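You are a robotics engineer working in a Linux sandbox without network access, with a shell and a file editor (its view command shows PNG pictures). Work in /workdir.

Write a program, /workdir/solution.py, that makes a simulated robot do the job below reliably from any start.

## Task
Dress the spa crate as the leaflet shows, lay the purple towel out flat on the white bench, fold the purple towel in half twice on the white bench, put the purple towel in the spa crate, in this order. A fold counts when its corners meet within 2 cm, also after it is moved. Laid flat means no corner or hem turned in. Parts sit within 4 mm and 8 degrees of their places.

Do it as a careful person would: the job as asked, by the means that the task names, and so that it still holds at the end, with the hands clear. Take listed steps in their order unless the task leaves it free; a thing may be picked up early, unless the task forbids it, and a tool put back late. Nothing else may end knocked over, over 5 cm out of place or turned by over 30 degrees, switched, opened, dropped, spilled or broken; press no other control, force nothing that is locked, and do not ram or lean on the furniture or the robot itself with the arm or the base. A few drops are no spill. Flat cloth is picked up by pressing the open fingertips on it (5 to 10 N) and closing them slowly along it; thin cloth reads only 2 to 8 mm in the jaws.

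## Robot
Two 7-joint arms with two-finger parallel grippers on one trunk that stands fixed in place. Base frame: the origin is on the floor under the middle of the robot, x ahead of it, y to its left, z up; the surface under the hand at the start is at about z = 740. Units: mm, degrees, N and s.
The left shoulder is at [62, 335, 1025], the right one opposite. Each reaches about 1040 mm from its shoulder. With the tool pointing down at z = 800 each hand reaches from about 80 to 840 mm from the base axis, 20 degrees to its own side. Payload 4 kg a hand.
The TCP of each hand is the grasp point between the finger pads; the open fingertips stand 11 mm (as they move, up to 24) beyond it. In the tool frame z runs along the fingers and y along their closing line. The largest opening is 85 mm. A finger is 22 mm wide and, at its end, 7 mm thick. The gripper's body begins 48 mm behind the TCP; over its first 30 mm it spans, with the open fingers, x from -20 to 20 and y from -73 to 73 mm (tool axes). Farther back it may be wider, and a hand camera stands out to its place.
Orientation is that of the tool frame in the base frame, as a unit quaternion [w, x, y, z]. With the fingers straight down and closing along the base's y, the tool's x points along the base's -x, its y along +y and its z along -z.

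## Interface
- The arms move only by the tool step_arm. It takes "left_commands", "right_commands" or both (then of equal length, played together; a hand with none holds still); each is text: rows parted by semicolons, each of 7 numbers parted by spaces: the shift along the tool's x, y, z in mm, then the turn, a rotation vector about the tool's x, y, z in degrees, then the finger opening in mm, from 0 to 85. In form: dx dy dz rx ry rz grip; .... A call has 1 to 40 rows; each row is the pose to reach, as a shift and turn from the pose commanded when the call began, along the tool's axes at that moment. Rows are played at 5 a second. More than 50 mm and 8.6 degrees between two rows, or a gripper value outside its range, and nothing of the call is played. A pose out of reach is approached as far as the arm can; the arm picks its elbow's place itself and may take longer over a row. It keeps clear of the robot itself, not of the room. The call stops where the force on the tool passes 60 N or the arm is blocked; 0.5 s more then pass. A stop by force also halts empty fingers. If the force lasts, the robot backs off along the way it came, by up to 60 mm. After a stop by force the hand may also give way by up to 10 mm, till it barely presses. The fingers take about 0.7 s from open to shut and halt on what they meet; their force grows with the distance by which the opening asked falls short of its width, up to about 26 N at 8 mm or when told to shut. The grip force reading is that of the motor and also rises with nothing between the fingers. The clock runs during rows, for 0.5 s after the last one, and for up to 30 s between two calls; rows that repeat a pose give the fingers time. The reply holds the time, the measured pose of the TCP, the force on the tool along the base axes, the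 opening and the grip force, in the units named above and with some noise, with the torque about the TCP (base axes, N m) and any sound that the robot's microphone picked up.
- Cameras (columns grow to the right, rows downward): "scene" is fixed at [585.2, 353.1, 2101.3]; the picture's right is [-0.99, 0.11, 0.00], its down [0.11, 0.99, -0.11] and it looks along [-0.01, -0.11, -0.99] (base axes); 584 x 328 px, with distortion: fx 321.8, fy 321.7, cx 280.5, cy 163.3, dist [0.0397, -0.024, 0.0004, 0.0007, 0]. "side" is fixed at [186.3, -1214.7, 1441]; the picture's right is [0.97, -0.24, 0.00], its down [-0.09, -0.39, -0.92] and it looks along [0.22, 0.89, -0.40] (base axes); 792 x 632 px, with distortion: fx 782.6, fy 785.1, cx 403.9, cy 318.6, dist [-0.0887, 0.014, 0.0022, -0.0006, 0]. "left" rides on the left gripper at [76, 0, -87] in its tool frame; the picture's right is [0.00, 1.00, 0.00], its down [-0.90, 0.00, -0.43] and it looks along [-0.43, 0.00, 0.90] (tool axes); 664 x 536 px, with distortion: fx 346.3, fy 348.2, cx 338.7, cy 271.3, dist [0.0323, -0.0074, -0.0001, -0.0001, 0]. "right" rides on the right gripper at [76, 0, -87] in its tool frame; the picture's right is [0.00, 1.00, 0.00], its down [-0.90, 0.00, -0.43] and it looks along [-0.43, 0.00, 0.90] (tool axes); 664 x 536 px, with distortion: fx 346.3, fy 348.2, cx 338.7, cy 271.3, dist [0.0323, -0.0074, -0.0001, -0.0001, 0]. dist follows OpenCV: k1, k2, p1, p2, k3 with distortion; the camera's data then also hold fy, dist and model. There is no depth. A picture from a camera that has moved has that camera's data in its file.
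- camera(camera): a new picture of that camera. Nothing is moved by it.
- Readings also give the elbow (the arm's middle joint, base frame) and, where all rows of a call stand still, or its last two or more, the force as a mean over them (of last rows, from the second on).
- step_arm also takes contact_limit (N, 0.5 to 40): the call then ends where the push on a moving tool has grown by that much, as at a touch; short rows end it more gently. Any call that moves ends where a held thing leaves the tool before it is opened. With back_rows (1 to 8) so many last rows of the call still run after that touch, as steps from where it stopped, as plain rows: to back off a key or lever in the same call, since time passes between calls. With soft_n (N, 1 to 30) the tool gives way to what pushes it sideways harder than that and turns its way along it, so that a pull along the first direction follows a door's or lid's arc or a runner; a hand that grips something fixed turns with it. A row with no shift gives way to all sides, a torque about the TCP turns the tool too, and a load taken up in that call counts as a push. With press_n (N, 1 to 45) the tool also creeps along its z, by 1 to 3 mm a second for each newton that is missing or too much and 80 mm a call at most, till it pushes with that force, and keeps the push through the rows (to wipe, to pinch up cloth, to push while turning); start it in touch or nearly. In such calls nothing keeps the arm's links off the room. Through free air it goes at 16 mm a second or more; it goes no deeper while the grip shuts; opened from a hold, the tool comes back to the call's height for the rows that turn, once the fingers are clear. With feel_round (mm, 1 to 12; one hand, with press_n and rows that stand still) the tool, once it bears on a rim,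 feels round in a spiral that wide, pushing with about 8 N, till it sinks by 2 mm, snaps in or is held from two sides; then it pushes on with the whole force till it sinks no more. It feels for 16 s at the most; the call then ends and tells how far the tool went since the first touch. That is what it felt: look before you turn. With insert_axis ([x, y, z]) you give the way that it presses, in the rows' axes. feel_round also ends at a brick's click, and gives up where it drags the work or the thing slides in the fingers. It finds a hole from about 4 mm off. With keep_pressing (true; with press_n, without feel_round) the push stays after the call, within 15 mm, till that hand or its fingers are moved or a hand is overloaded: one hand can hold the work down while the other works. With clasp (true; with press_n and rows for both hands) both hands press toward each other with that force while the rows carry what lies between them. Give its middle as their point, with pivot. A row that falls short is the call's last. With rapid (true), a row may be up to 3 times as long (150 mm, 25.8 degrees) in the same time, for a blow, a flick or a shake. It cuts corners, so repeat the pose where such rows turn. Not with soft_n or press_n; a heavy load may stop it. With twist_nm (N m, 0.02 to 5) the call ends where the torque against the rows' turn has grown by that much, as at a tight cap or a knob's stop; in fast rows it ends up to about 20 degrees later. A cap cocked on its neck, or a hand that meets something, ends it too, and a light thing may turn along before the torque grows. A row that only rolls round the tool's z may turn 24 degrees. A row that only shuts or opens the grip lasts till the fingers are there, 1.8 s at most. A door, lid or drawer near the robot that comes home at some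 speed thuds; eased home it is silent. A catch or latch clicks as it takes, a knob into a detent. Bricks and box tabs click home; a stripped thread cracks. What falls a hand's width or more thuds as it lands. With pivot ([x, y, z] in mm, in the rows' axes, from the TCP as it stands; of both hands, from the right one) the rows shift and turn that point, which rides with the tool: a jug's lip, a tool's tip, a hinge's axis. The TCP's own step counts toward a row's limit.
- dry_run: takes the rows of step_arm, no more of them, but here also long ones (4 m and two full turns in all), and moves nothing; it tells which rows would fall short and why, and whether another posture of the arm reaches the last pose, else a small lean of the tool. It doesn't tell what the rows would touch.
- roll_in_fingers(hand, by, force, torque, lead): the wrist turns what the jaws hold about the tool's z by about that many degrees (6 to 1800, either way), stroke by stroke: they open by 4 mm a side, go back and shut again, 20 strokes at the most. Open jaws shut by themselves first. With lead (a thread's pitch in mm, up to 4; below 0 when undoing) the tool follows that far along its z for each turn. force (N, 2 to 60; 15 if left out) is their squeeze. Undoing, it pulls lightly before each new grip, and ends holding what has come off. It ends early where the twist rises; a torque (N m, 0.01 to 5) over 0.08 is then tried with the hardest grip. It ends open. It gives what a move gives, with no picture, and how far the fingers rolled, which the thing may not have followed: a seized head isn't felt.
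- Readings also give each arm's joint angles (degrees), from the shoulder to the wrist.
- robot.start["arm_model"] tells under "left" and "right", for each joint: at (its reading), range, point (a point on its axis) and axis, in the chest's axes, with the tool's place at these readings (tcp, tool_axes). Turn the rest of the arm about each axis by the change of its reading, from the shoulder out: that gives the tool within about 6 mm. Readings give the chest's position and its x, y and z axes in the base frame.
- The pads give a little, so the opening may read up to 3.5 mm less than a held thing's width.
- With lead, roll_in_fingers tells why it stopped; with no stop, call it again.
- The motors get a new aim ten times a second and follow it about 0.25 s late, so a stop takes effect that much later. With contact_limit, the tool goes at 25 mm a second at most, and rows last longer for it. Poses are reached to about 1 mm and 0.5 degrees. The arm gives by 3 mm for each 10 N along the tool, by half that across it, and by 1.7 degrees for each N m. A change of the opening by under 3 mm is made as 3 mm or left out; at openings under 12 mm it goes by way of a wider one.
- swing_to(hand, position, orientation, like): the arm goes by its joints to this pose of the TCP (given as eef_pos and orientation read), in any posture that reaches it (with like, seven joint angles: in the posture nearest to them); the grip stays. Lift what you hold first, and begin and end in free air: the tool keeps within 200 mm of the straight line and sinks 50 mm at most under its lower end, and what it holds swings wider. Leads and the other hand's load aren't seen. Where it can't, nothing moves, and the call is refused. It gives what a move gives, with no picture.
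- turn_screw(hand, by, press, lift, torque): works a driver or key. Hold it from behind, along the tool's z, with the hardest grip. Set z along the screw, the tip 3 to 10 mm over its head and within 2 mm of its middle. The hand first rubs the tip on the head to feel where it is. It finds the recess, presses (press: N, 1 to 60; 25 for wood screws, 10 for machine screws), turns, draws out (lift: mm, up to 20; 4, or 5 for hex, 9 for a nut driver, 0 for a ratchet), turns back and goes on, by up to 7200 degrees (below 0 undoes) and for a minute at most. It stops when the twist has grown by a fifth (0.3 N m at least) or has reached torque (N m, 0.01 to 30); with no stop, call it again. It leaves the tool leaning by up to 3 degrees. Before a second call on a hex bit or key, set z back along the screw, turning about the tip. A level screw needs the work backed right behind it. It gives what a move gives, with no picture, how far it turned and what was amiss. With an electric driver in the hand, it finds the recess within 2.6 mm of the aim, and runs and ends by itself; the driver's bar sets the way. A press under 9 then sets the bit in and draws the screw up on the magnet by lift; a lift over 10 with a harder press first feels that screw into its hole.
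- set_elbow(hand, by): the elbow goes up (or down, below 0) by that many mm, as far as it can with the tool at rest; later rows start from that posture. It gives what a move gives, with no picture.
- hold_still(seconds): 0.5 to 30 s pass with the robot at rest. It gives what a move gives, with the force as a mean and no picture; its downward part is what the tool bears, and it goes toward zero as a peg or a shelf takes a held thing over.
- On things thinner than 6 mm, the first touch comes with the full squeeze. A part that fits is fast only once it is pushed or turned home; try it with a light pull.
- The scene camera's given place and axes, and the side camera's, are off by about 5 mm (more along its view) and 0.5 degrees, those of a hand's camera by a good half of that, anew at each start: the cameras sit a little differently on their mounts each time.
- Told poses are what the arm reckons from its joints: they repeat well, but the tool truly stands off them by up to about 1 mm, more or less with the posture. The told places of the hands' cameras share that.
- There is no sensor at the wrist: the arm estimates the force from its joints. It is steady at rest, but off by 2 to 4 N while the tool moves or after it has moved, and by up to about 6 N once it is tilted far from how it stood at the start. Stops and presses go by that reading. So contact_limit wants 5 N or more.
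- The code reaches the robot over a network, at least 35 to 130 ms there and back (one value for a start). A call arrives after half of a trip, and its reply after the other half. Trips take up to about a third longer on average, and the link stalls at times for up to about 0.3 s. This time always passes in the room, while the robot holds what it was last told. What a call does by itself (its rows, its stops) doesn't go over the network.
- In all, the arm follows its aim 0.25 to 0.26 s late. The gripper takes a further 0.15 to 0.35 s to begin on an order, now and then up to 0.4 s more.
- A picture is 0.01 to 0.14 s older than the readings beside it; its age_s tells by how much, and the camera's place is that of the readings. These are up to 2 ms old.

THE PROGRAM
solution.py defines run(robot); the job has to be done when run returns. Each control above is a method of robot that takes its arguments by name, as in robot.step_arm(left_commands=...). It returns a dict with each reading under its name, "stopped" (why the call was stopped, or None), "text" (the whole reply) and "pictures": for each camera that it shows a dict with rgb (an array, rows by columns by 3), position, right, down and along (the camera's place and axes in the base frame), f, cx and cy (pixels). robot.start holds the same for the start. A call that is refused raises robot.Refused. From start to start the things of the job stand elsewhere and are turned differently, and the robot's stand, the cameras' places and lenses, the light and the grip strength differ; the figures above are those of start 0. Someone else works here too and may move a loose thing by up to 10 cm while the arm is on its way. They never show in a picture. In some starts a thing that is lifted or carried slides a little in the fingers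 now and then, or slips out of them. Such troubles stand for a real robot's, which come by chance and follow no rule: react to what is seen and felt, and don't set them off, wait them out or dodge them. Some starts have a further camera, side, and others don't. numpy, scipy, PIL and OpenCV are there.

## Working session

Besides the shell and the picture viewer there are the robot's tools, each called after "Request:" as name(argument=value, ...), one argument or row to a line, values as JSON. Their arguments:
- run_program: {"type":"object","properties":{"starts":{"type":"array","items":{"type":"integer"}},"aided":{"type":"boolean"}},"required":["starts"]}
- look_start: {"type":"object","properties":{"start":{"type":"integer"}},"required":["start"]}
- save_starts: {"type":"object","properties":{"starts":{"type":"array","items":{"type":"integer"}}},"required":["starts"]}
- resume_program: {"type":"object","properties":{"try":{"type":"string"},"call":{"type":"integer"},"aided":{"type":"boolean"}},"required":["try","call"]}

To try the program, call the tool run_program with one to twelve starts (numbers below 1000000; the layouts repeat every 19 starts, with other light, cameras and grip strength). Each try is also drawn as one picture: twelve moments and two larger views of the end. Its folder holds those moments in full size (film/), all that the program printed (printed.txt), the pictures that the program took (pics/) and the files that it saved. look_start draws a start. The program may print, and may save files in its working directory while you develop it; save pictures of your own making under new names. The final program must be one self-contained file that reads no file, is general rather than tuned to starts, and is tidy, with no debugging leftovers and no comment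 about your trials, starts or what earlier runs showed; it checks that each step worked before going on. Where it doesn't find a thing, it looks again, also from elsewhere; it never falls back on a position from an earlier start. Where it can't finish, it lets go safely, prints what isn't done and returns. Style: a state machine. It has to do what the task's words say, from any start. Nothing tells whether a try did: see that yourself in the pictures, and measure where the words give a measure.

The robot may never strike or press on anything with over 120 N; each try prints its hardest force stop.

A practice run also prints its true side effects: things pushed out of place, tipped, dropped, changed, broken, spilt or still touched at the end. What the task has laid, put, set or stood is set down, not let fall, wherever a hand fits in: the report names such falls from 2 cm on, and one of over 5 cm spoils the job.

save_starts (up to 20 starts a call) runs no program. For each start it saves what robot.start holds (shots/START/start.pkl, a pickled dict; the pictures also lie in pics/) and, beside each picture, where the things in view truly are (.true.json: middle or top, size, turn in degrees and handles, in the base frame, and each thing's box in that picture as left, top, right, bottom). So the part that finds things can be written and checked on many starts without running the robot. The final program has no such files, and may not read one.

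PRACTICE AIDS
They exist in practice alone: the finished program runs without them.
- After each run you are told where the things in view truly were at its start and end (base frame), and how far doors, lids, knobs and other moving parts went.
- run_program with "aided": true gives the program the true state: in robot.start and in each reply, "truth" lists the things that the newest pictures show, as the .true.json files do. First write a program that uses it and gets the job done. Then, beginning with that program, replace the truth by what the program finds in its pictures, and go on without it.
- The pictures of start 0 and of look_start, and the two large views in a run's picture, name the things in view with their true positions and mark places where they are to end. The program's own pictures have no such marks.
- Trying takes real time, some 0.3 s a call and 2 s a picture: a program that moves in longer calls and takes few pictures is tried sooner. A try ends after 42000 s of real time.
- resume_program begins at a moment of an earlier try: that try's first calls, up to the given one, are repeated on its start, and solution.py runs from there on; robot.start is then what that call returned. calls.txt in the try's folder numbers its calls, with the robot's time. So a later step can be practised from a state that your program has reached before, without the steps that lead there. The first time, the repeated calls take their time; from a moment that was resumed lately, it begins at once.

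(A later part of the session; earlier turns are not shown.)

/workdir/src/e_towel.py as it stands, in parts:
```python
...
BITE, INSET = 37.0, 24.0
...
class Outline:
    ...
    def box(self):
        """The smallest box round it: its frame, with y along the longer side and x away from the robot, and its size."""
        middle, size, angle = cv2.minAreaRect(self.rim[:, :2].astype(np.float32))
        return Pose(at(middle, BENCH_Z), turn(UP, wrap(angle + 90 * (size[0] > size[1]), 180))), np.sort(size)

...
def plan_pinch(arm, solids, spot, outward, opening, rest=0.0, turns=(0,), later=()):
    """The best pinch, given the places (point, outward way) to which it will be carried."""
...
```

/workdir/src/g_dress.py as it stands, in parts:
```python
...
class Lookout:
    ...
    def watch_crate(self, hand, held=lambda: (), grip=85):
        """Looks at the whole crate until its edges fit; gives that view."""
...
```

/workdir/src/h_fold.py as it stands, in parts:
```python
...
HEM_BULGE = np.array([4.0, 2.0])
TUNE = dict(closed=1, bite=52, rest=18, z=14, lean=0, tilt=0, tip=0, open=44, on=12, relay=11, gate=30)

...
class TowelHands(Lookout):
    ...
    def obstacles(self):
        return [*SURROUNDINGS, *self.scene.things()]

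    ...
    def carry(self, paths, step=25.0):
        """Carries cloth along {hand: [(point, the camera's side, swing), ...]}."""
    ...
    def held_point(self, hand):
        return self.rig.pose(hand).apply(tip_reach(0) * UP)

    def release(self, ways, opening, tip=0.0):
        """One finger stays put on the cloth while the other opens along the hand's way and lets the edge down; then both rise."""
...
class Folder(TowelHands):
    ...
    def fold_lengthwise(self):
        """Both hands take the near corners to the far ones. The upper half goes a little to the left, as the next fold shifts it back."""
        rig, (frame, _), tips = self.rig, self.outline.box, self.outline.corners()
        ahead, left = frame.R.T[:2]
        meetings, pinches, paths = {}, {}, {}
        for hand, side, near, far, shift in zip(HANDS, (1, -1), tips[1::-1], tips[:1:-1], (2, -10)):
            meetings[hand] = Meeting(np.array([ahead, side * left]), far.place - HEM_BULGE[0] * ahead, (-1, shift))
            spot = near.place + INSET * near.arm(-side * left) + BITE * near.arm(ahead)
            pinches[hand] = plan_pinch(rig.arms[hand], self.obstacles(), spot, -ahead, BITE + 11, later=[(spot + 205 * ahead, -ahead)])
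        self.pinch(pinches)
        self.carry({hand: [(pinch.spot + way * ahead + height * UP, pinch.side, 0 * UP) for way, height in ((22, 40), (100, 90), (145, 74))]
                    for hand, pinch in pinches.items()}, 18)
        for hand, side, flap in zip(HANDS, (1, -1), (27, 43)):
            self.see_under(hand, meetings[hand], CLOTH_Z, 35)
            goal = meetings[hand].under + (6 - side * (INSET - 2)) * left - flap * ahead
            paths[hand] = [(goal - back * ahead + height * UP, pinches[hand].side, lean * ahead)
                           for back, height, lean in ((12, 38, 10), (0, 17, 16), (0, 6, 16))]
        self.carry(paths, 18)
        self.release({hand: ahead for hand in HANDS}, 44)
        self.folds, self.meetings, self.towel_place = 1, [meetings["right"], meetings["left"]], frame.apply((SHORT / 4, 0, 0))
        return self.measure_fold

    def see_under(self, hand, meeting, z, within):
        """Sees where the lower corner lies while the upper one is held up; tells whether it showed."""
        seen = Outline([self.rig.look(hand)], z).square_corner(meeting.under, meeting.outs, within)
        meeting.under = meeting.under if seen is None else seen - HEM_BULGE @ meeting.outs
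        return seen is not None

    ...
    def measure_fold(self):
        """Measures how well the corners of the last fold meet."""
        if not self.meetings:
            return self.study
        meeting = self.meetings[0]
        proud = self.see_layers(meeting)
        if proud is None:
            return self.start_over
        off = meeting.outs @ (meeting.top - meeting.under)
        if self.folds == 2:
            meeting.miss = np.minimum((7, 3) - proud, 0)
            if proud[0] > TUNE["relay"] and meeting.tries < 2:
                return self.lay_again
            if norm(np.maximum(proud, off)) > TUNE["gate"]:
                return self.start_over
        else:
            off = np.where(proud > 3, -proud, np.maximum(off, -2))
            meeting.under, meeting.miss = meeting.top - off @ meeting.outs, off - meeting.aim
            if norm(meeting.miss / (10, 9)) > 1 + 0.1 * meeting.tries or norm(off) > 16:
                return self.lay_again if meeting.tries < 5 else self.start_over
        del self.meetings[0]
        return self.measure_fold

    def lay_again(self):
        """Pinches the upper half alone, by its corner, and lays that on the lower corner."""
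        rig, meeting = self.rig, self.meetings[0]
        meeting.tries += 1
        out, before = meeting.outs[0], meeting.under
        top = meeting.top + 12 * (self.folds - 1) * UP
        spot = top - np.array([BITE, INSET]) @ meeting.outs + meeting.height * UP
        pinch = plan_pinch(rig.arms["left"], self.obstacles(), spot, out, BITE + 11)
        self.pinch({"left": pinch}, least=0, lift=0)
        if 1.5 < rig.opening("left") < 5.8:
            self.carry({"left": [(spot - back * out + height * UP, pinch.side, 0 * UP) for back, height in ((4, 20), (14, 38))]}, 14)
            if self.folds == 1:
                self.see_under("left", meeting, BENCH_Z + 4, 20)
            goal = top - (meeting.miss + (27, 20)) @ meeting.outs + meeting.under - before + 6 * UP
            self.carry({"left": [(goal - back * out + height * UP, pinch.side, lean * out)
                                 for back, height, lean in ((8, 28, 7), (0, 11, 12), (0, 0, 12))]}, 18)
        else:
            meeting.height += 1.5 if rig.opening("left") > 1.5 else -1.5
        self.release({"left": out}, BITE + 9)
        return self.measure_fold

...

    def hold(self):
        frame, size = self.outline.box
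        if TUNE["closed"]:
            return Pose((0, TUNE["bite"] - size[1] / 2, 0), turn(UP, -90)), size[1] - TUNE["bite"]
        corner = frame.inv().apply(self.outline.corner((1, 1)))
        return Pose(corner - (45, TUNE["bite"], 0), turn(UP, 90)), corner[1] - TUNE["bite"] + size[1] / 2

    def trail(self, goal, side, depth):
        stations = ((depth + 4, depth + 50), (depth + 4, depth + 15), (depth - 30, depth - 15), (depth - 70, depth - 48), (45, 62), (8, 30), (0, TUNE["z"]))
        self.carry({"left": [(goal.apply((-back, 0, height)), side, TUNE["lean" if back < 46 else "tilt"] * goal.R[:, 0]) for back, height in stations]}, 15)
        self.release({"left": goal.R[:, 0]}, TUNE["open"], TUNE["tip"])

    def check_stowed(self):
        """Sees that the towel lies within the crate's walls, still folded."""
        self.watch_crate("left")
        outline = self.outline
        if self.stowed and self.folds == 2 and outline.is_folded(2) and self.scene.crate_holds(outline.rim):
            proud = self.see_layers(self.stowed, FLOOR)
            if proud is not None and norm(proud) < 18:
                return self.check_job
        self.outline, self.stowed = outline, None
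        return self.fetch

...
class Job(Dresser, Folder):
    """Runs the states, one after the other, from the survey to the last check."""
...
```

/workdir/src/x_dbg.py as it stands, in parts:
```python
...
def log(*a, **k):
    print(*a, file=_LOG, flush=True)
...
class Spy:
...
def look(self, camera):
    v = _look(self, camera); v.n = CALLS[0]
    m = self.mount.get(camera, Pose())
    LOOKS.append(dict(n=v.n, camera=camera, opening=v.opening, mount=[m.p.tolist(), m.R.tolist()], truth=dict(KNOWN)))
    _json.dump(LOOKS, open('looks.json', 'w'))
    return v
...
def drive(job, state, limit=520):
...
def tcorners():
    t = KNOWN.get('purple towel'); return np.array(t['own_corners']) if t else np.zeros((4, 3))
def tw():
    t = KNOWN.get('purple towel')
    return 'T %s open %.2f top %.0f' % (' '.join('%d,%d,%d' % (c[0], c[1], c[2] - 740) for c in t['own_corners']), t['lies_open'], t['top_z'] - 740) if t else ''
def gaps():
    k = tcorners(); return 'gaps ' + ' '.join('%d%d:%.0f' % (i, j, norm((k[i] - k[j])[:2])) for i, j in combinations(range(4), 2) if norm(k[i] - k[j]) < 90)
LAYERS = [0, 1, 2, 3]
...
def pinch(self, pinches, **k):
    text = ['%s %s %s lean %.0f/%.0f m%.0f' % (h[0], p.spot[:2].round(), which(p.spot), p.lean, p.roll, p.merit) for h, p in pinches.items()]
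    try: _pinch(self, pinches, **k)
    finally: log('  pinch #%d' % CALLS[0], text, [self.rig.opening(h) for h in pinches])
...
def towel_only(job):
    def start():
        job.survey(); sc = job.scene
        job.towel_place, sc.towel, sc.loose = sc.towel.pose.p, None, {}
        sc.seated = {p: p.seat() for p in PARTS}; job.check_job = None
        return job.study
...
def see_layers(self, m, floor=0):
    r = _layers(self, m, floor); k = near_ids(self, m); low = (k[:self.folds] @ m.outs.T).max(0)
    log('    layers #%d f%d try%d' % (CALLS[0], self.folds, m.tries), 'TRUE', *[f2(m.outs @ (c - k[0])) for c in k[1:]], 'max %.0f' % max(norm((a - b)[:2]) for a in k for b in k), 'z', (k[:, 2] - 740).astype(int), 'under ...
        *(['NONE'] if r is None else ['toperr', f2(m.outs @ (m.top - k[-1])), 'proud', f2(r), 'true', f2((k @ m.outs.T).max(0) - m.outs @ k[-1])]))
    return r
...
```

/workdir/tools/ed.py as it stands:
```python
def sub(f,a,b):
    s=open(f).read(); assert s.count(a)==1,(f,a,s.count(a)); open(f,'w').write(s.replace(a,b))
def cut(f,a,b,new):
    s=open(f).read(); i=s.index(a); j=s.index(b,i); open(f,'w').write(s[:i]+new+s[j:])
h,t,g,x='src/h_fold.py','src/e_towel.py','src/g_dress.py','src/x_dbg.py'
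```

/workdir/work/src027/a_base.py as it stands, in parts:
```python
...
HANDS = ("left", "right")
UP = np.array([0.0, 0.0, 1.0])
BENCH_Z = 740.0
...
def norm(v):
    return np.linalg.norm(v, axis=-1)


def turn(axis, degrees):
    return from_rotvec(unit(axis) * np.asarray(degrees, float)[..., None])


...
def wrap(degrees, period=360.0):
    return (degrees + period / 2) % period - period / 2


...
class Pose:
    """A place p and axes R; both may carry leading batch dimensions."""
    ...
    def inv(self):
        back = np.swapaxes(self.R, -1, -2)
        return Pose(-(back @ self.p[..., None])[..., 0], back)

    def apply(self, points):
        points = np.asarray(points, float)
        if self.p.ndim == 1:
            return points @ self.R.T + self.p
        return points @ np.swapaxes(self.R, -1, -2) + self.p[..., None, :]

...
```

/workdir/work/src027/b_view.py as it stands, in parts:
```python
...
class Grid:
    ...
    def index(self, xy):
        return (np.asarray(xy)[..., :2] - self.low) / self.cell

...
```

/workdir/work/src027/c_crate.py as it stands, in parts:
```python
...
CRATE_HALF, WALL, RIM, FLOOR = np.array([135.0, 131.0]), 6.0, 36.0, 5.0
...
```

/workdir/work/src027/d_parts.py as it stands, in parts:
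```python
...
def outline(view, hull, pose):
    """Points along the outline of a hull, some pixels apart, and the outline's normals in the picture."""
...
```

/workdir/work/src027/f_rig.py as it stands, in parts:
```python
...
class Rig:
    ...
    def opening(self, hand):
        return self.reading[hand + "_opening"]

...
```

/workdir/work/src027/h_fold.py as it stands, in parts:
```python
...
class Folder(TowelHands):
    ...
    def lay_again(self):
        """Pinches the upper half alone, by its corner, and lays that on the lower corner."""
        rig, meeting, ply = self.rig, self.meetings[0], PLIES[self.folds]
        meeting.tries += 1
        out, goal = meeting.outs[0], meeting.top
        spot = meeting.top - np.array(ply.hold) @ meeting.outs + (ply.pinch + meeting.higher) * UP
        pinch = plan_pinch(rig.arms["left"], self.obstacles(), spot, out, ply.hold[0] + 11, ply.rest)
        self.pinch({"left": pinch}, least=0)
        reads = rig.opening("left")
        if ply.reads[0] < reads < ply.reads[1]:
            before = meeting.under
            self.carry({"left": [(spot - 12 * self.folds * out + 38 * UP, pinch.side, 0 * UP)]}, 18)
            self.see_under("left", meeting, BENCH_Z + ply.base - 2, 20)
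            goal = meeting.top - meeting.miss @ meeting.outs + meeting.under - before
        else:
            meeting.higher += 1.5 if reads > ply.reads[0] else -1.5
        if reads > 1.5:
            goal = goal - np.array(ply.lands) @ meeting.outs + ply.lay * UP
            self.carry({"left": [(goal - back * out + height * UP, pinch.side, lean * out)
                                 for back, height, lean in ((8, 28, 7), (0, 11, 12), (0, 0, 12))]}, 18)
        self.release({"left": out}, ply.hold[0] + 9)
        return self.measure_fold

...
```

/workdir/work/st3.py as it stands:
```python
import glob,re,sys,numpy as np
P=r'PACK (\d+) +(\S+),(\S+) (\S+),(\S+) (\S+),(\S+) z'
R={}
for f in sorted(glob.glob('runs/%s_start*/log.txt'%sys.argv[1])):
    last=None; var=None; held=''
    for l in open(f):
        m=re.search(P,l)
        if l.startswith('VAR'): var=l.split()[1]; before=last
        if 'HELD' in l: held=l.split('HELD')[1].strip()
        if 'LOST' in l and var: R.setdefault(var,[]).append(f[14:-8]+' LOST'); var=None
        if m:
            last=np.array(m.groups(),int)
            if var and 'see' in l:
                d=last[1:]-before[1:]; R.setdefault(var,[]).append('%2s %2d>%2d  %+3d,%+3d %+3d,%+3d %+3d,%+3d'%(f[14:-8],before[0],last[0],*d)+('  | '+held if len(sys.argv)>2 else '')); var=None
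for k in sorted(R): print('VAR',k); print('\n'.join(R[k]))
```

```bash
cd /workdir && grep -n "^def \|^class \|^[A-Z_, ]* = " src/e_towel.py; sed -n '/^class Pinch/,/^def lay_path/p' src/e_towel.py | head -110
```

```text
5:LONG, SHORT = 418.0, 273.0
6:DIAGONAL = np.hypot(LONG, SHORT)
7:CLOTH_Z = BENCH_Z + 3
8:BITE, INSET = 37.0, 24.0
12:class Tip:
35:class Outline:
163:def layer_corners(view, near, outs, top_z, low_z):
186:def hanging_tips(view, under):
198:def lowest_point(views, under):
212:def finger_pose(point, axes, opening=0.0):
218:def cloth_axes(side, lean, swing):
223:def comfort(arm, tools, opening, solids):
229:def carry_pose(arm, solids, point, side, swing=0 * UP, opening=0.0, like=None):
241:class Pinch:
260:PINCH_LEANS = np.arange(-25.0, 51, 5)
263:def plan_pinch(arm, solids, spot, outward, opening, rest=0.0, turns=(0,), later=()):
284:class Meeting:
295:def lay_path(depth):
300:def plan_lay(arms, scene, corners):
class Pinch:
    """One finger presses on the spot; the other comes in along the bench and turns the cloth's edge up against it.

    On a stack of layers the hand rolls as it shuts, up to `roll`, so that the pressing finger stays at the height `rest`."""
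    spot: np.ndarray
    outward: np.ndarray
    opening: float
    side: float
    rest: float
    roll: float
    lean: float = 0.0
    merit: float = 0.0

    def tool(self, opening):
        roll = min(np.arcsin(min(self.rest / (opening + 5), 1)), np.radians(self.roll))
        axes = cloth_axes(self.side, self.lean, -np.degrees(roll) * self.outward)
        return finger_pose(self.spot + self.outward * np.cos(roll) * opening / 2, axes, opening)


PINCH_LEANS = np.arange(-25.0, 51, 5)


def plan_pinch(arm, solids, spot, outward, opening, rest=0.0, turns=(0,), later=()):
    """The best pinch, given the places (point, outward way) to which it will be carried."""
    options = []
    for twist, flank in product(turns, (90, -90)):
        way = turn(UP, twist) @ outward
        side = bearing(way) + flank
        carried = sum(carry_pose(arm, solids, point, bearing(onward) + flank)[1] for point, onward in later)
        for roll in (28, 22, 16) if rest else (0,):
            pinch = Pinch(spot, way, opening, side, rest, roll, PINCH_LEANS)
            wide = pinch.tool(opening)
            stages = (wide, opening), (wide.moved(75 * UP), opening), (pinch.tool(14), 14)
            merit = np.min([comfort(arm, tools, width, solids) for tools, width in stages], axis=0)
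            wrist = arm.solve(wide)[0][:, 6]
            merit += 0.5 * carried - 0.25 * np.abs(PINCH_LEANS) - 0.3 * abs(twist) - 0.02 * np.abs(wrist) - 0.3 * (28 - roll) * bool(rest)
            for _, onward in later:
                merit -= np.maximum(np.abs(wrist - arm.sign[6] * wrap(bearing(onward) - bearing(way))) - 155, 0)
            options.append(replace(pinch, lean=PINCH_LEANS[merit.argmax()], merit=merit.max()))
    return max(options, key=lambda pinch: pinch.merit)


@dataclass
class Meeting:
    """Corners that are to meet: the ways out of them, across and along the upper hem; the lower corner; the upper one's aim from it."""
    outs: np.ndarray
    under: np.ndarray
    aim: tuple = (0, 0)
    top: np.ndarray = None
    miss: np.ndarray = None
    tries: int = 0
    height: float = 8.5


def lay_path(depth):
```

```bash
cd /workdir && sed -n 1,12p work/exp028.py | cut -c1-220; python work/st3.py 028 h 2>&1 | head -75
```

```text
VARS = [dict(angle=0, bite=64, inset=40, rest=16, z=10, lean=-15, tip=15),
        dict(angle=32, bite=58, inset=0, rest=16, z=11, lean=-8, tip=12),
        dict(angle=0, bite=64, inset=27, rest=16, z=14, lean=0, tip=8),
        dict(angle=0, bite=64, inset=55, rest=20, z=14, lean=-8, tip=15)]
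def run(robot):
    job = Job(Spy(robot)); rig = job.rig; N = Counter(); rnd = np.random.default_rng(START)
    if START in (19, 20, 26):
        seat, bring = job.seat, job.bring_to_seat
        def miss():
            if job.part is BOW and N['bow'] < 2:
                N['bow'] += 1; log('PROVOKE bow'); s = (-1) ** (N['bow'] + START); hand = job.transfer.hand
                rig.move(hand, job.seat_tool().at_height(job.carry_z)); rig.move(hand, job.seat_tool().moved(3 * UP + 11 * s * job.scene.crate.R[:, 1]), step=5, contact_limit=8)
VAR 0
12 17>19   -1,+11  -4, +7  -2, +9  | 19,-40,5 12,-33,11 16,-32,35 -24,-42,51
14 13>31  +17,-30 +23,-12 +26, -7  | 22,-13,7 12,-15,-9 6,-25,-16 12,-42,26
14 124>125   -2, +2  -1, +1  +0, +2  | 87,53,-187 2,-18,1 11,-40,-1 18,-35,8
14 113>112   -1, -8  -1, -2  +0, -2  | 86,46,-195 2,-12,-1 13,-42,1 16,-31,8
 3 24>21   +1, +1  -2, -4  +2, -4  | 22,-31,-19 14,-30,2 15,-32,16 -2,-40,45
 3 24>18   +2, -4  -3, -1  -2, +6  | 6,-30,3 7,-20,2 8,-24,7 -13,-40,43
 5 17>23   +3,+11  -1, +9  -1,+12  | 17,-21,-1 17,-28,3 16,-38,13 -5,-41,55
 5 16>17   +2, +4  +1, +1  -2, +2  | 15,-27,-7 15,-24,3 14,-30,13 2,-39,55
 6 16>17   +8, +8  +9, +8 +16,+14  | 19,-29,-1 6,-27,15 3,-27,24 -7,-38,43
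 8 37>28   -7, +0 -11, +3 -12, +2  | 6,-13,-1 14,-28,6 9,-25,35 -10,-39,40
 9 25>34   +3,+41  +1,+39  +0,+40  | 17,-22,-7 20,-30,33 6,-41,47 -11,-34,43
 9 28>15   -1,+16  -5,+19  -9,+25  | 6,-25,2 13,-32,12 6,-27,49 -7,-36,38
VAR 1
14 LOST
14 LOST
14 LOST
14 LOST
14 LOST
14 LOST
 3 22>24   -7, -2  -7, -3  -3, +2  | 5,-10,-4 3,6,5 4,7,11 1,-12,38
 3 21>28   +7, +9  +6,+11 +10,+18  | 6,1,-3 4,11,1 4,11,8 4,-13,38
 5 36>28   -7,-10 -13, -9 -13, -5  | 20,-13,1 4,9,5 5,-1,6 3,-1,39
 5 17>119  -15,+103 -11,+102  -8,+106  | 78,-68,-176 4,9,8 4,2,11 2,-5,29
6 LOST
6 LOST
6 LOST
6 LOST
 8 16>16   +9, +9  +8, +9  +7,+13  | 3,11,8 3,6,26 2,8,33 2,-9,36
 8 30>26   -2, -1  +2, +3  +2, +7  | 11,16,8 4,5,6 2,6,35 1,-11,35
 9 30>17  -10,-31  -8,-34  -8,-31  | 13,-11,-9 3,-4,7 2,-4,31 -2,-9,32
9 LOST
9 LOST
9 LOST
VAR 2
14 43>127  +76,+33 +80,+35 +77,+42  | 128,51,-194 4,-9,0 3,-25,4 0,-21,43
14 120>120   +5, -6  +2, -5  +5,-13  | 64,83,-215 2,4,0 6,-26,9 10,-23,15
 3  9>17   +0, +1  -2, +8  +2,+17  | 2,-15,1 5,-14,7 5,-22,22 1,-17,47
 3 23>21   +7, -3  +4, -5  +4, -4  | 7,-20,5 7,-5,3 7,-10,8 -1,-26,45
 3 41>26  -12,-29 -11,-31 -12,-30  | 4,-4,2 6,-0,5 6,-4,10 1,-22,48
 5 35>18   +3,-18  +3,-19  +1,-21  | 6,-27,8 7,-13,1 7,-18,14 5,-23,55
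 5 119>79  +13,-42 +13,-38  +9,-39  | 78,-68,-176 4,9,8 4,2,11 2,-5,29
 8 19>29   +5, -5  +4,-11  +8,-15  | 5,3,3 4,-11,7 6,-9,12 5,-18,50
 8 29>34   +2,+36  +0,+41  -1,+43  | 5,-1,-2 5,-7,8 2,2,27 2,-16,46
 9  8>12   -5, +1  -8, +3  -7, -2  | 6,-17,-1 6,-24,14 5,-23,21 -3,-20,47
 9 19>28   +4, -1  +4, -2  +7, -8  | 5,-15,4 5,-22,17 6,-23,46 -4,-25,41
VAR 3
12 17>17   +1, -5  +0, -7  +3, -9  | 19,-40,5 12,-33,11 16,-32,35 -24,-42,51
14 127>123  -14,+20 -15,+23 -14,+24  | 63,43,-179 4,-33,1 20,-52,1 22,-50,17
14 125>112  -18,+12 -22,+15 -25,+17  | 78,35,-192 3,-28,-2 22,-56,-2 24,-49,11
 3 22>23   -3, +1  -5, -1  -1, -6  | 18,-41,8 28,-38,8 25,-40,35 11,-46,44
 3 22>22   +0, +4  -4, +1  -2, +3  | 13,-47,0 12,-34,4 14,-37,10 -22,-52,42
 3 26>33   +1, -2  +4, -4  +6, -8  | 4,-4,2 6,-0,5 6,-4,10 1,-22,48
 5 10>13   +5, +0  +8, +0 +11, +1  | 18,-46,4 20,-37,3 22,-45,28 -4,-43,50
 5 18>16   +0, -1  -3, +1  -3, +1  | 27,-47,7 29,-38,13 23,-47,24 -3,-56,54
 8 31>35   -1,-10  -3,-12  -3,-11  | 12,-27,-3 19,-40,3 9,-37,29 -22,-51,46
 8 29>43   +6,+12  +9, +9  +7, +4  | 13,-26,-6 19,-41,16 7,-38,43 -26,-51,43
 9 13>23   +7,-10  +5,-12  +7,-11  | 22,-44,5 27,-46,13 12,-48,40 -17,-51,47
 9 31>27   -1, +4  -3, +5  -4, +3  | 21,-29,8 23,-43,23 -0,-50,43 -26,-49,31
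```

```bash
cd /workdir && for r in 025 027 028; do d=$(ls -d runs/${r}_start* | head -1); echo $r; grep -n "flap in zip\|shift in zip\|flap \* ahead\|meeting.miss + (\|meeting.miss / (" $d/solution.py | cut -c1-190; python work/st2.py $r 2>&1 | tail -14; done; cat work/st2.py work/st3.py
```

```text
025
1984:        goals = {hand: self.under[hand] + (TUNE["shear"] - side * INSET) * left - flap * ahead for hand, side in zip(HANDS, (1, -1))}
027
2020:        for hand, side, near, far, shift in zip(HANDS, (1, -1), tips[1::-1], tips[:1:-1], (5, -11)):
2027:        for hand, side, flap in zip(HANDS, (1, -1), (29, 42)):
2029:            goal = meetings[hand].under + (8 - side * INSET) * left - flap * ahead
2068:        if norm(meeting.miss / (6, 8)) > 1 + 0.15 * meeting.tries:
21   +11,-9  -8,+7>2.8>+1,+5>4.4>-9,+7>4.8>-14,+7>7.2>-11,+12  +8,-14>7.2>-14,-9>6.4>-10,-1>7.6>-5,-1>0.0>-17,-2
22   -18,-10>3.1>+2,-8>3.9>-5,-7>3.6>-0,-7  -10,+1>3.1>-5,+5  -9,-1>6.0>-26,+2
23   +13,-29>3.5>+2,-1>3.1>+3,-9  -1,-1>3.9>+0,+7
29   -19,-12>3.5>+0,-11  -9,+4>3.5>+2,+4  +3,-9>3.2>+17,-12  +2,+5
31   +5,-18>4.8>+1,-8  -2,+6
32   +7,-6>4.8>+6,-11  +13,-2>8.0>+14,+1>4.4>-21,+9>5.3>-11,+5>4.8>+12,-1  -8,-7>2.7>+5,-11  +3,-2>4.4>-3,+8>4.4>+1,+9
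33   -8,-12>4.3>+3,-7  -9,-1>4.9>-13,+7>8.1>-42,+8>8.1>-54,+12
34   +1,-14
35   +5,-19>7.5>+5,-13>7.5>+6,-11>4.7>-7,-15  +4,+3>4.4>-23,+8>4.4>+12,-2>4.7>-25,+10>7.3>-15,+14
028
2049:        for hand, side, near, far, shift in zip(HANDS, (1, -1), tips[1::-1], tips[:1:-1], (2, -9)):
2056:        for hand, side, flap in zip(HANDS, (1, -1), (27, 43)):
2058:            goal = meetings[hand].under + (6 - side * (INSET - 2)) * left - flap * ahead
2097:            if norm(meeting.miss / (10, 9)) > 1 + 0.1 * meeting.tries or norm(off) > 16:
2113:            goal = meeting.top - (meeting.miss + (27, 20)) @ meeting.outs + meeting.under - before + 6 * UP
1   -22,-10>3.5>-0,-11  -10,+2
12   -24,-8>4.0>-6,-7  -13,-1>5.0>-14,-2>5.9>-13,+0
14   +5,-4>5.9>+6,-6  -6,+4
3   +1,-6  -4,+3
4   +10,-27>4.0>-1,-13  -4,+2  +22,-17>4.0>+11,-7>4.0>-10,-9  +1,-0
5   -14,-18>4.1>+5,-5  +3,-2>4.3>-11,+6>3.6>-7,+6
6   +15,-11>4.3>-2,-3>7.9>-22,-5>6.3>-23,-7>5.9>-17,-8>4.3>-19,-8  -20,-10>4.3>-10,-8>4.0>-4,-11  -8,-1
8   -6,-9  +3,-3
9   +4,-6  +5,+5>3.2>+4,+5>2.8>+8,-2
import glob,re,sys
for f in sorted(glob.glob('runs/%s_start*/log.txt'%sys.argv[1])):
    out=[]; rd=''
    for l in open(f):
        m=re.search(r'layers.* f1 try(\d) TRUE (\S+)',l)
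        if 'pinch' in l: rd=l.strip().rsplit('[',1)[1][:-1]
        if m: out.append(('  ' if m[1]=='0' else '>%s>'%rd)+m[2])
    if out: print(f[14:-8],''.join(out))
import glob,re,sys,numpy as np
P=r'PACK (\d+) +(\S+),(\S+) (\S+),(\S+) (\S+),(\S+) z'
R={}
for f in sorted(glob.glob('runs/%s_start*/log.txt'%sys.argv[1])):
    last=None; var=None; held=''
    for l in open(f):
        m=re.search(P,l)
        if l.startswith('VAR'): var=l.split()[1]; before=last
        if 'HELD' in l: held=l.split('HELD')[1].strip()
        if 'LOST' in l and var: R.setdefault(var,[]).append(f[14:-8]+' LOST'); var=None
        if m:
            last=np.array(m.groups(),int)
            if var and 'see' in l:
                d=last[1:]-before[1:]; R.setdefault(var,[]).append('%2s %2d>%2d  %+3d,%+3d %+3d,%+3d %+3d,%+3d'%(f[14:-8],before[0],last[0],*d)+('  | '+held if len(sys.argv)>2 else '')); var=None
for k in sorted(R): print('VAR',k); print('\n'.join(R[k]))
```

```bash
cd /workdir && cp -r src work/src029 && cp exp.py work/exp029.py && python - <<'E'
exec(open('tools/ed.py').read())
sub(h,'TUNE = dict(closed=1, bite=52, rest=18, z=14, lean=0, tilt=0, tip=0, open=44, on=12, relay=11, gate=30)','TUNE = dict(bite=76, inset=48, rest=18, z=13, lean=-8, tip=12, open=66, on=0, gate=30)')
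sub(h,'(1, -1), tips[1::-1], tips[:1:-1], (2, -10))','(1, -1), tips[1::-1], tips[:1:-1], (1, -12))')
sub(h,'zip(HANDS, (1, -1), (27, 43))','zip(HANDS, (1, -1), (24, 43))')
sub(h,'(6 - side * (INSET - 2)) * left','(7 - side * (INSET - 2)) * left')
sub(h,'''            meeting.miss = np.minimum((7, 3) - proud, 0)
            if proud[0] > TUNE["relay"] and meeting.tries < 2:
                return self.lay_again
''','')
sub(h,'or norm(off) > 16:','or norm(off) > 17:')
sub(h,'''        top = meeting.top + 12 * (self.folds - 1) * UP
        spot = top - np.array''','''        spot = meeting.top - np.array''')
sub(h,'''            if self.folds == 1:
                self.see_under("left", meeting, BENCH_Z + 4, 20)
            goal = top - (meeting.miss''','''            self.see_under("left", meeting, BENCH_Z + 4, 20)
            goal = meeting.top - (meeting.miss''')
cut(h,'    def hold(self):','    def check_stowed(self):','''    def hold(self):
        frame, size = self.outline.box
        corner = frame.inv().apply(self.outline.corner((1, 1)))
        return Pose(corner - (TUNE["inset"], TUNE["bite"], 0), turn(UP, 90)), corner[1] - TUNE["bite"] + size[1] / 2

    def trail(self, goal, side, depth):
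        stations = ((depth + 4, depth + 50), (depth + 4, depth + 15), (depth - 30, depth - 15), (depth - 70, depth - 48), (45, 62), (8, 30), (0, TUNE["z"]))
        self.carry({"left": [(goal.apply((-back, 0, height)), side, (back < 46) * TUNE["lean"] * goal.R[:, 0]) for back, height in stations]}, 15)
        self.release({"left": goal.R[:, 0]}, TUNE["open"], TUNE["tip"])

''')
E
grep -n "def check_stowed" src/h_fold.py; sed -n '/def hold(self)/,/def check_stowed/p' src/h_fold.py; git diff --stat 2>/dev/null | tail -1; sed -n '/def stow/,/def hold(self)/p' work/src027/h_fold.py | head -40
```

```text
395:    def check_stowed(self):
    def hold(self):
        frame, size = self.outline.box
        corner = frame.inv().apply(self.outline.corner((1, 1)))
        return Pose(corner - (TUNE["inset"], TUNE["bite"], 0), turn(UP, 90)), corner[1] - TUNE["bite"] + size[1] / 2

    def trail(self, goal, side, depth):
        stations = ((depth + 4, depth + 50), (depth + 4, depth + 15), (depth - 30, depth - 15), (depth - 70, depth - 48), (45, 62), (8, 30), (0, TUNE["z"]))
        self.carry({"left": [(goal.apply((-back, 0, height)), side, (back < 46) * TUNE["lean"] * goal.R[:, 0]) for back, height in stations]}, 15)
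        self.release({"left": goal.R[:, 0]}, TUNE["open"], TUNE["tip"])

    def check_stowed(self):
    def stow(self):
        """Takes the folded towel where its corners meet, and trails it into the crate."""
        rig, arm, (frame, size) = self.rig, self.rig.arms["left"], self.outline.box
        tail, inset = TUNE["bite3"], TUNE["inset3"]
        hold = Pose(frame.inv().apply(self.outline.corner((1, 1))) - (inset, tail, 0), turn(UP, 90))
        start, depth = frame @ hold, hold.p[1] + size[1] / 2
        self.watch_crate("left")
        solids, options = self.obstacles(), []
        for yaw, across in product((0, 180), (20, 30, 40)):
            place = Pose((across, 3, FLOOR), turn(UP, yaw)) @ hold
            goal = self.scene.crate @ place
            later = [(goal.apply(point), goal.R[:, 0]) for point in ((0, 0, 15), (-depth, 0, 330))]
            pinch = plan_pinch(arm, solids, start.p, start.R[:, 0], tail + 13, TUNE["rest3"], later=later)
            options.append((pinch.merit - 0.4 * abs(across - 30) - 0.05 * yaw, pinch, place))
        _, pinch, place = max(options, key=lambda option: option[0])
        self.pinch({"left": pinch}, least=11)
        self.carry({"left": [(start.apply((70 - depth, 0, depth + more)), pinch.side, 0 * UP) for more in (0, 160)]}, 20)
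        for _ in range(3):
            goal = self.scene.crate @ place
            side = pinch.side + wrap(goal.yaw - start.yaw)
            over = carry_pose(arm, solids, goal.apply((12 - depth, 0, depth + 155)), side)[0]
            self.towel_place = goal.p
            rig.travel({"left": over}, 0, solids, step=25)
            self.check_hold("left")
            view = rig.look("left")
            if not (self.crate_has_moved(view) and self.follow_crate(view)):
                break
        stations = (depth - 12, depth + 50), (depth - 12, depth + 5), (depth - 50, depth - 25), (50, 60), (6, 28), (0, TUNE["z3"])
        self.carry({"left": [(goal.apply((-back, 0, height)), side, TUNE["lean3"] * (back < 51) * goal.R[:, 0]) for back, height in stations]}, 15)
        self.release({"left": goal.R[:, 0]}, tail - 12, TUNE["tip3"])
        self.towel_place = self.scene.crate.p
        self.stowed = Meeting(goal.R.T[:2] * [[1], [-1]], goal.apply((tail - 8, -inset, 0)))
        return self.study

    def check_stowed(self):
        """Sees that the towel lies within the crate's walls, still folded."""
        self.watch_crate("left")
        outline = self.outline
        if self.stowed and self.folds == 2 and outline.is_folded(2) and self.scene.crate_holds(outline.rim):
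            proud = self.see_layers(self.stowed, FLOOR)
```

```bash
cd /workdir && python - <<'E'
exec(open('tools/ed.py').read())
sub(h,'((depth + 4, depth + 50), (depth + 4, depth + 15), (depth - 30, depth - 15), (depth - 70, depth - 48), (45, 62), (8, 30), (0, TUNE["z"]))','((depth - 8, depth + 55), (depth - 8, depth + 10), (depth - 45, depth - 20), (45, 60), (6, 28), (0, TUNE["z"]))')
sub(h,'on=0, gate=30','on=3, gate=30')
E
cat > exp.py <<'E'
BASE = dict(TUNE)
FACTORS = [(dict(bite=71), dict(bite=79)), (dict(inset=42), dict(inset=58)), (dict(open=58), dict(open=80)), (dict(lean=-8, tip=12, z=14), dict(lean=-20, tip=20, z=9))]
def run(robot):
    job = Job(Spy(robot)); rig = job.rig; N = Counter()
    K = [101, 102, 103, 104, 105, 107, 109, 112, 113, 115, 117, 118].index(START); real = job.stow; HOME = []
    def tune(last=False):
        v = (K * 7 + N['s'] * 5 + (K // 4) * 2) % 16
        TUNE.update(BASE)
        if not last:
            for i, f in enumerate(FACTORS): TUNE.update(f[v >> i & 1])
        log('VAR', 99 if last else v)
    def bench_stow():
        tune(); N['s'] += 1; frame = job.outline.box[0]; hold, depth = job.hold(); start = frame @ hold
        p = plan_pinch(rig.arms['left'], job.obstacles(), start.p, start.R[:, 0], min(85, TUNE['bite'] + 13), TUNE['rest'])
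        job.pinch({'left': p}, least=6)
        job.carry({'left': [(start.apply((70 - depth, 0, depth + m)), p.side, 0 * UP) for m in (0, 110)]}, 20)
        rig.look('scene'); k = tcorners()[LAYERS] - job.held_point('left'); log('  HELD', *['%.0f,%.0f,%.0f' % tuple(start.R.T @ c) for c in k], 'r%.0f' % rig.opening('left'))
        job.trail(HOME[0] @ hold, p.side + wrap(HOME[0].yaw - frame.yaw), depth)
        return job.study
    def stow():
        if not HOME: HOME[:] = [job.outline.box[0]]
        if rig.robot.t < 560 and N['s'] < 8: return bench_stow
        tune(True)
        return real()
    def done():
        job.watch_crate('left'); job.see_layers(job.stowed, FLOOR)
    job.stow, job.check_stowed = stow, done
    drive(job, towel_only(job), 640); log('END t=%.0f' % job.rig.robot.t, tw(), gaps())
E
./build.sh src/x_dbg.py exp.py; python tools/names.py | grep -v unused; python -c "
print([s%19 for s in [101, 102, 103, 104, 105, 107, 109, 112, 113, 115, 117, 118]])"; grep -n "TUNE" src/h_fold.py | cut -c1-160
```

```text
[6, 7, 8, 9, 10, 12, 14, 17, 18, 1, 3, 4]
9:TUNE = dict(bite=76, inset=48, rest=18, z=13, lean=-8, tip=12, open=66, on=3, gate=30)
301:            if norm(np.maximum(proud, off)) > TUNE["gate"]:
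362:            place = Pose((across, 0, FLOOR), turn(UP, yaw)) @ hold.moved(TUNE['on'] * hold.R[:, 0])
365:            pinch = plan_pinch(arm, solids, start.p, start.R[:, 0], min(TUNE["bite"] + 13, 85), TUNE["rest"], later=later)
388:        return Pose(corner - (TUNE["inset"], TUNE["bite"], 0), turn(UP, 90)), corner[1] - TUNE["bite"] + size[1] / 2
391:        stations = ((depth - 8, depth + 55), (depth - 8, depth + 10), (depth - 45, depth - 20), (45, 60), (6, 28), (0, TUNE["z"]))
392:        self.carry({"left": [(goal.apply((-back, 0, height)), side, (back < 46) * TUNE["lean"] * goal.R[:, 0]) for back, height in stations]}, 15)
393:        self.release({"left": goal.R[:, 0]}, TUNE["open"], TUNE["tip"])
```

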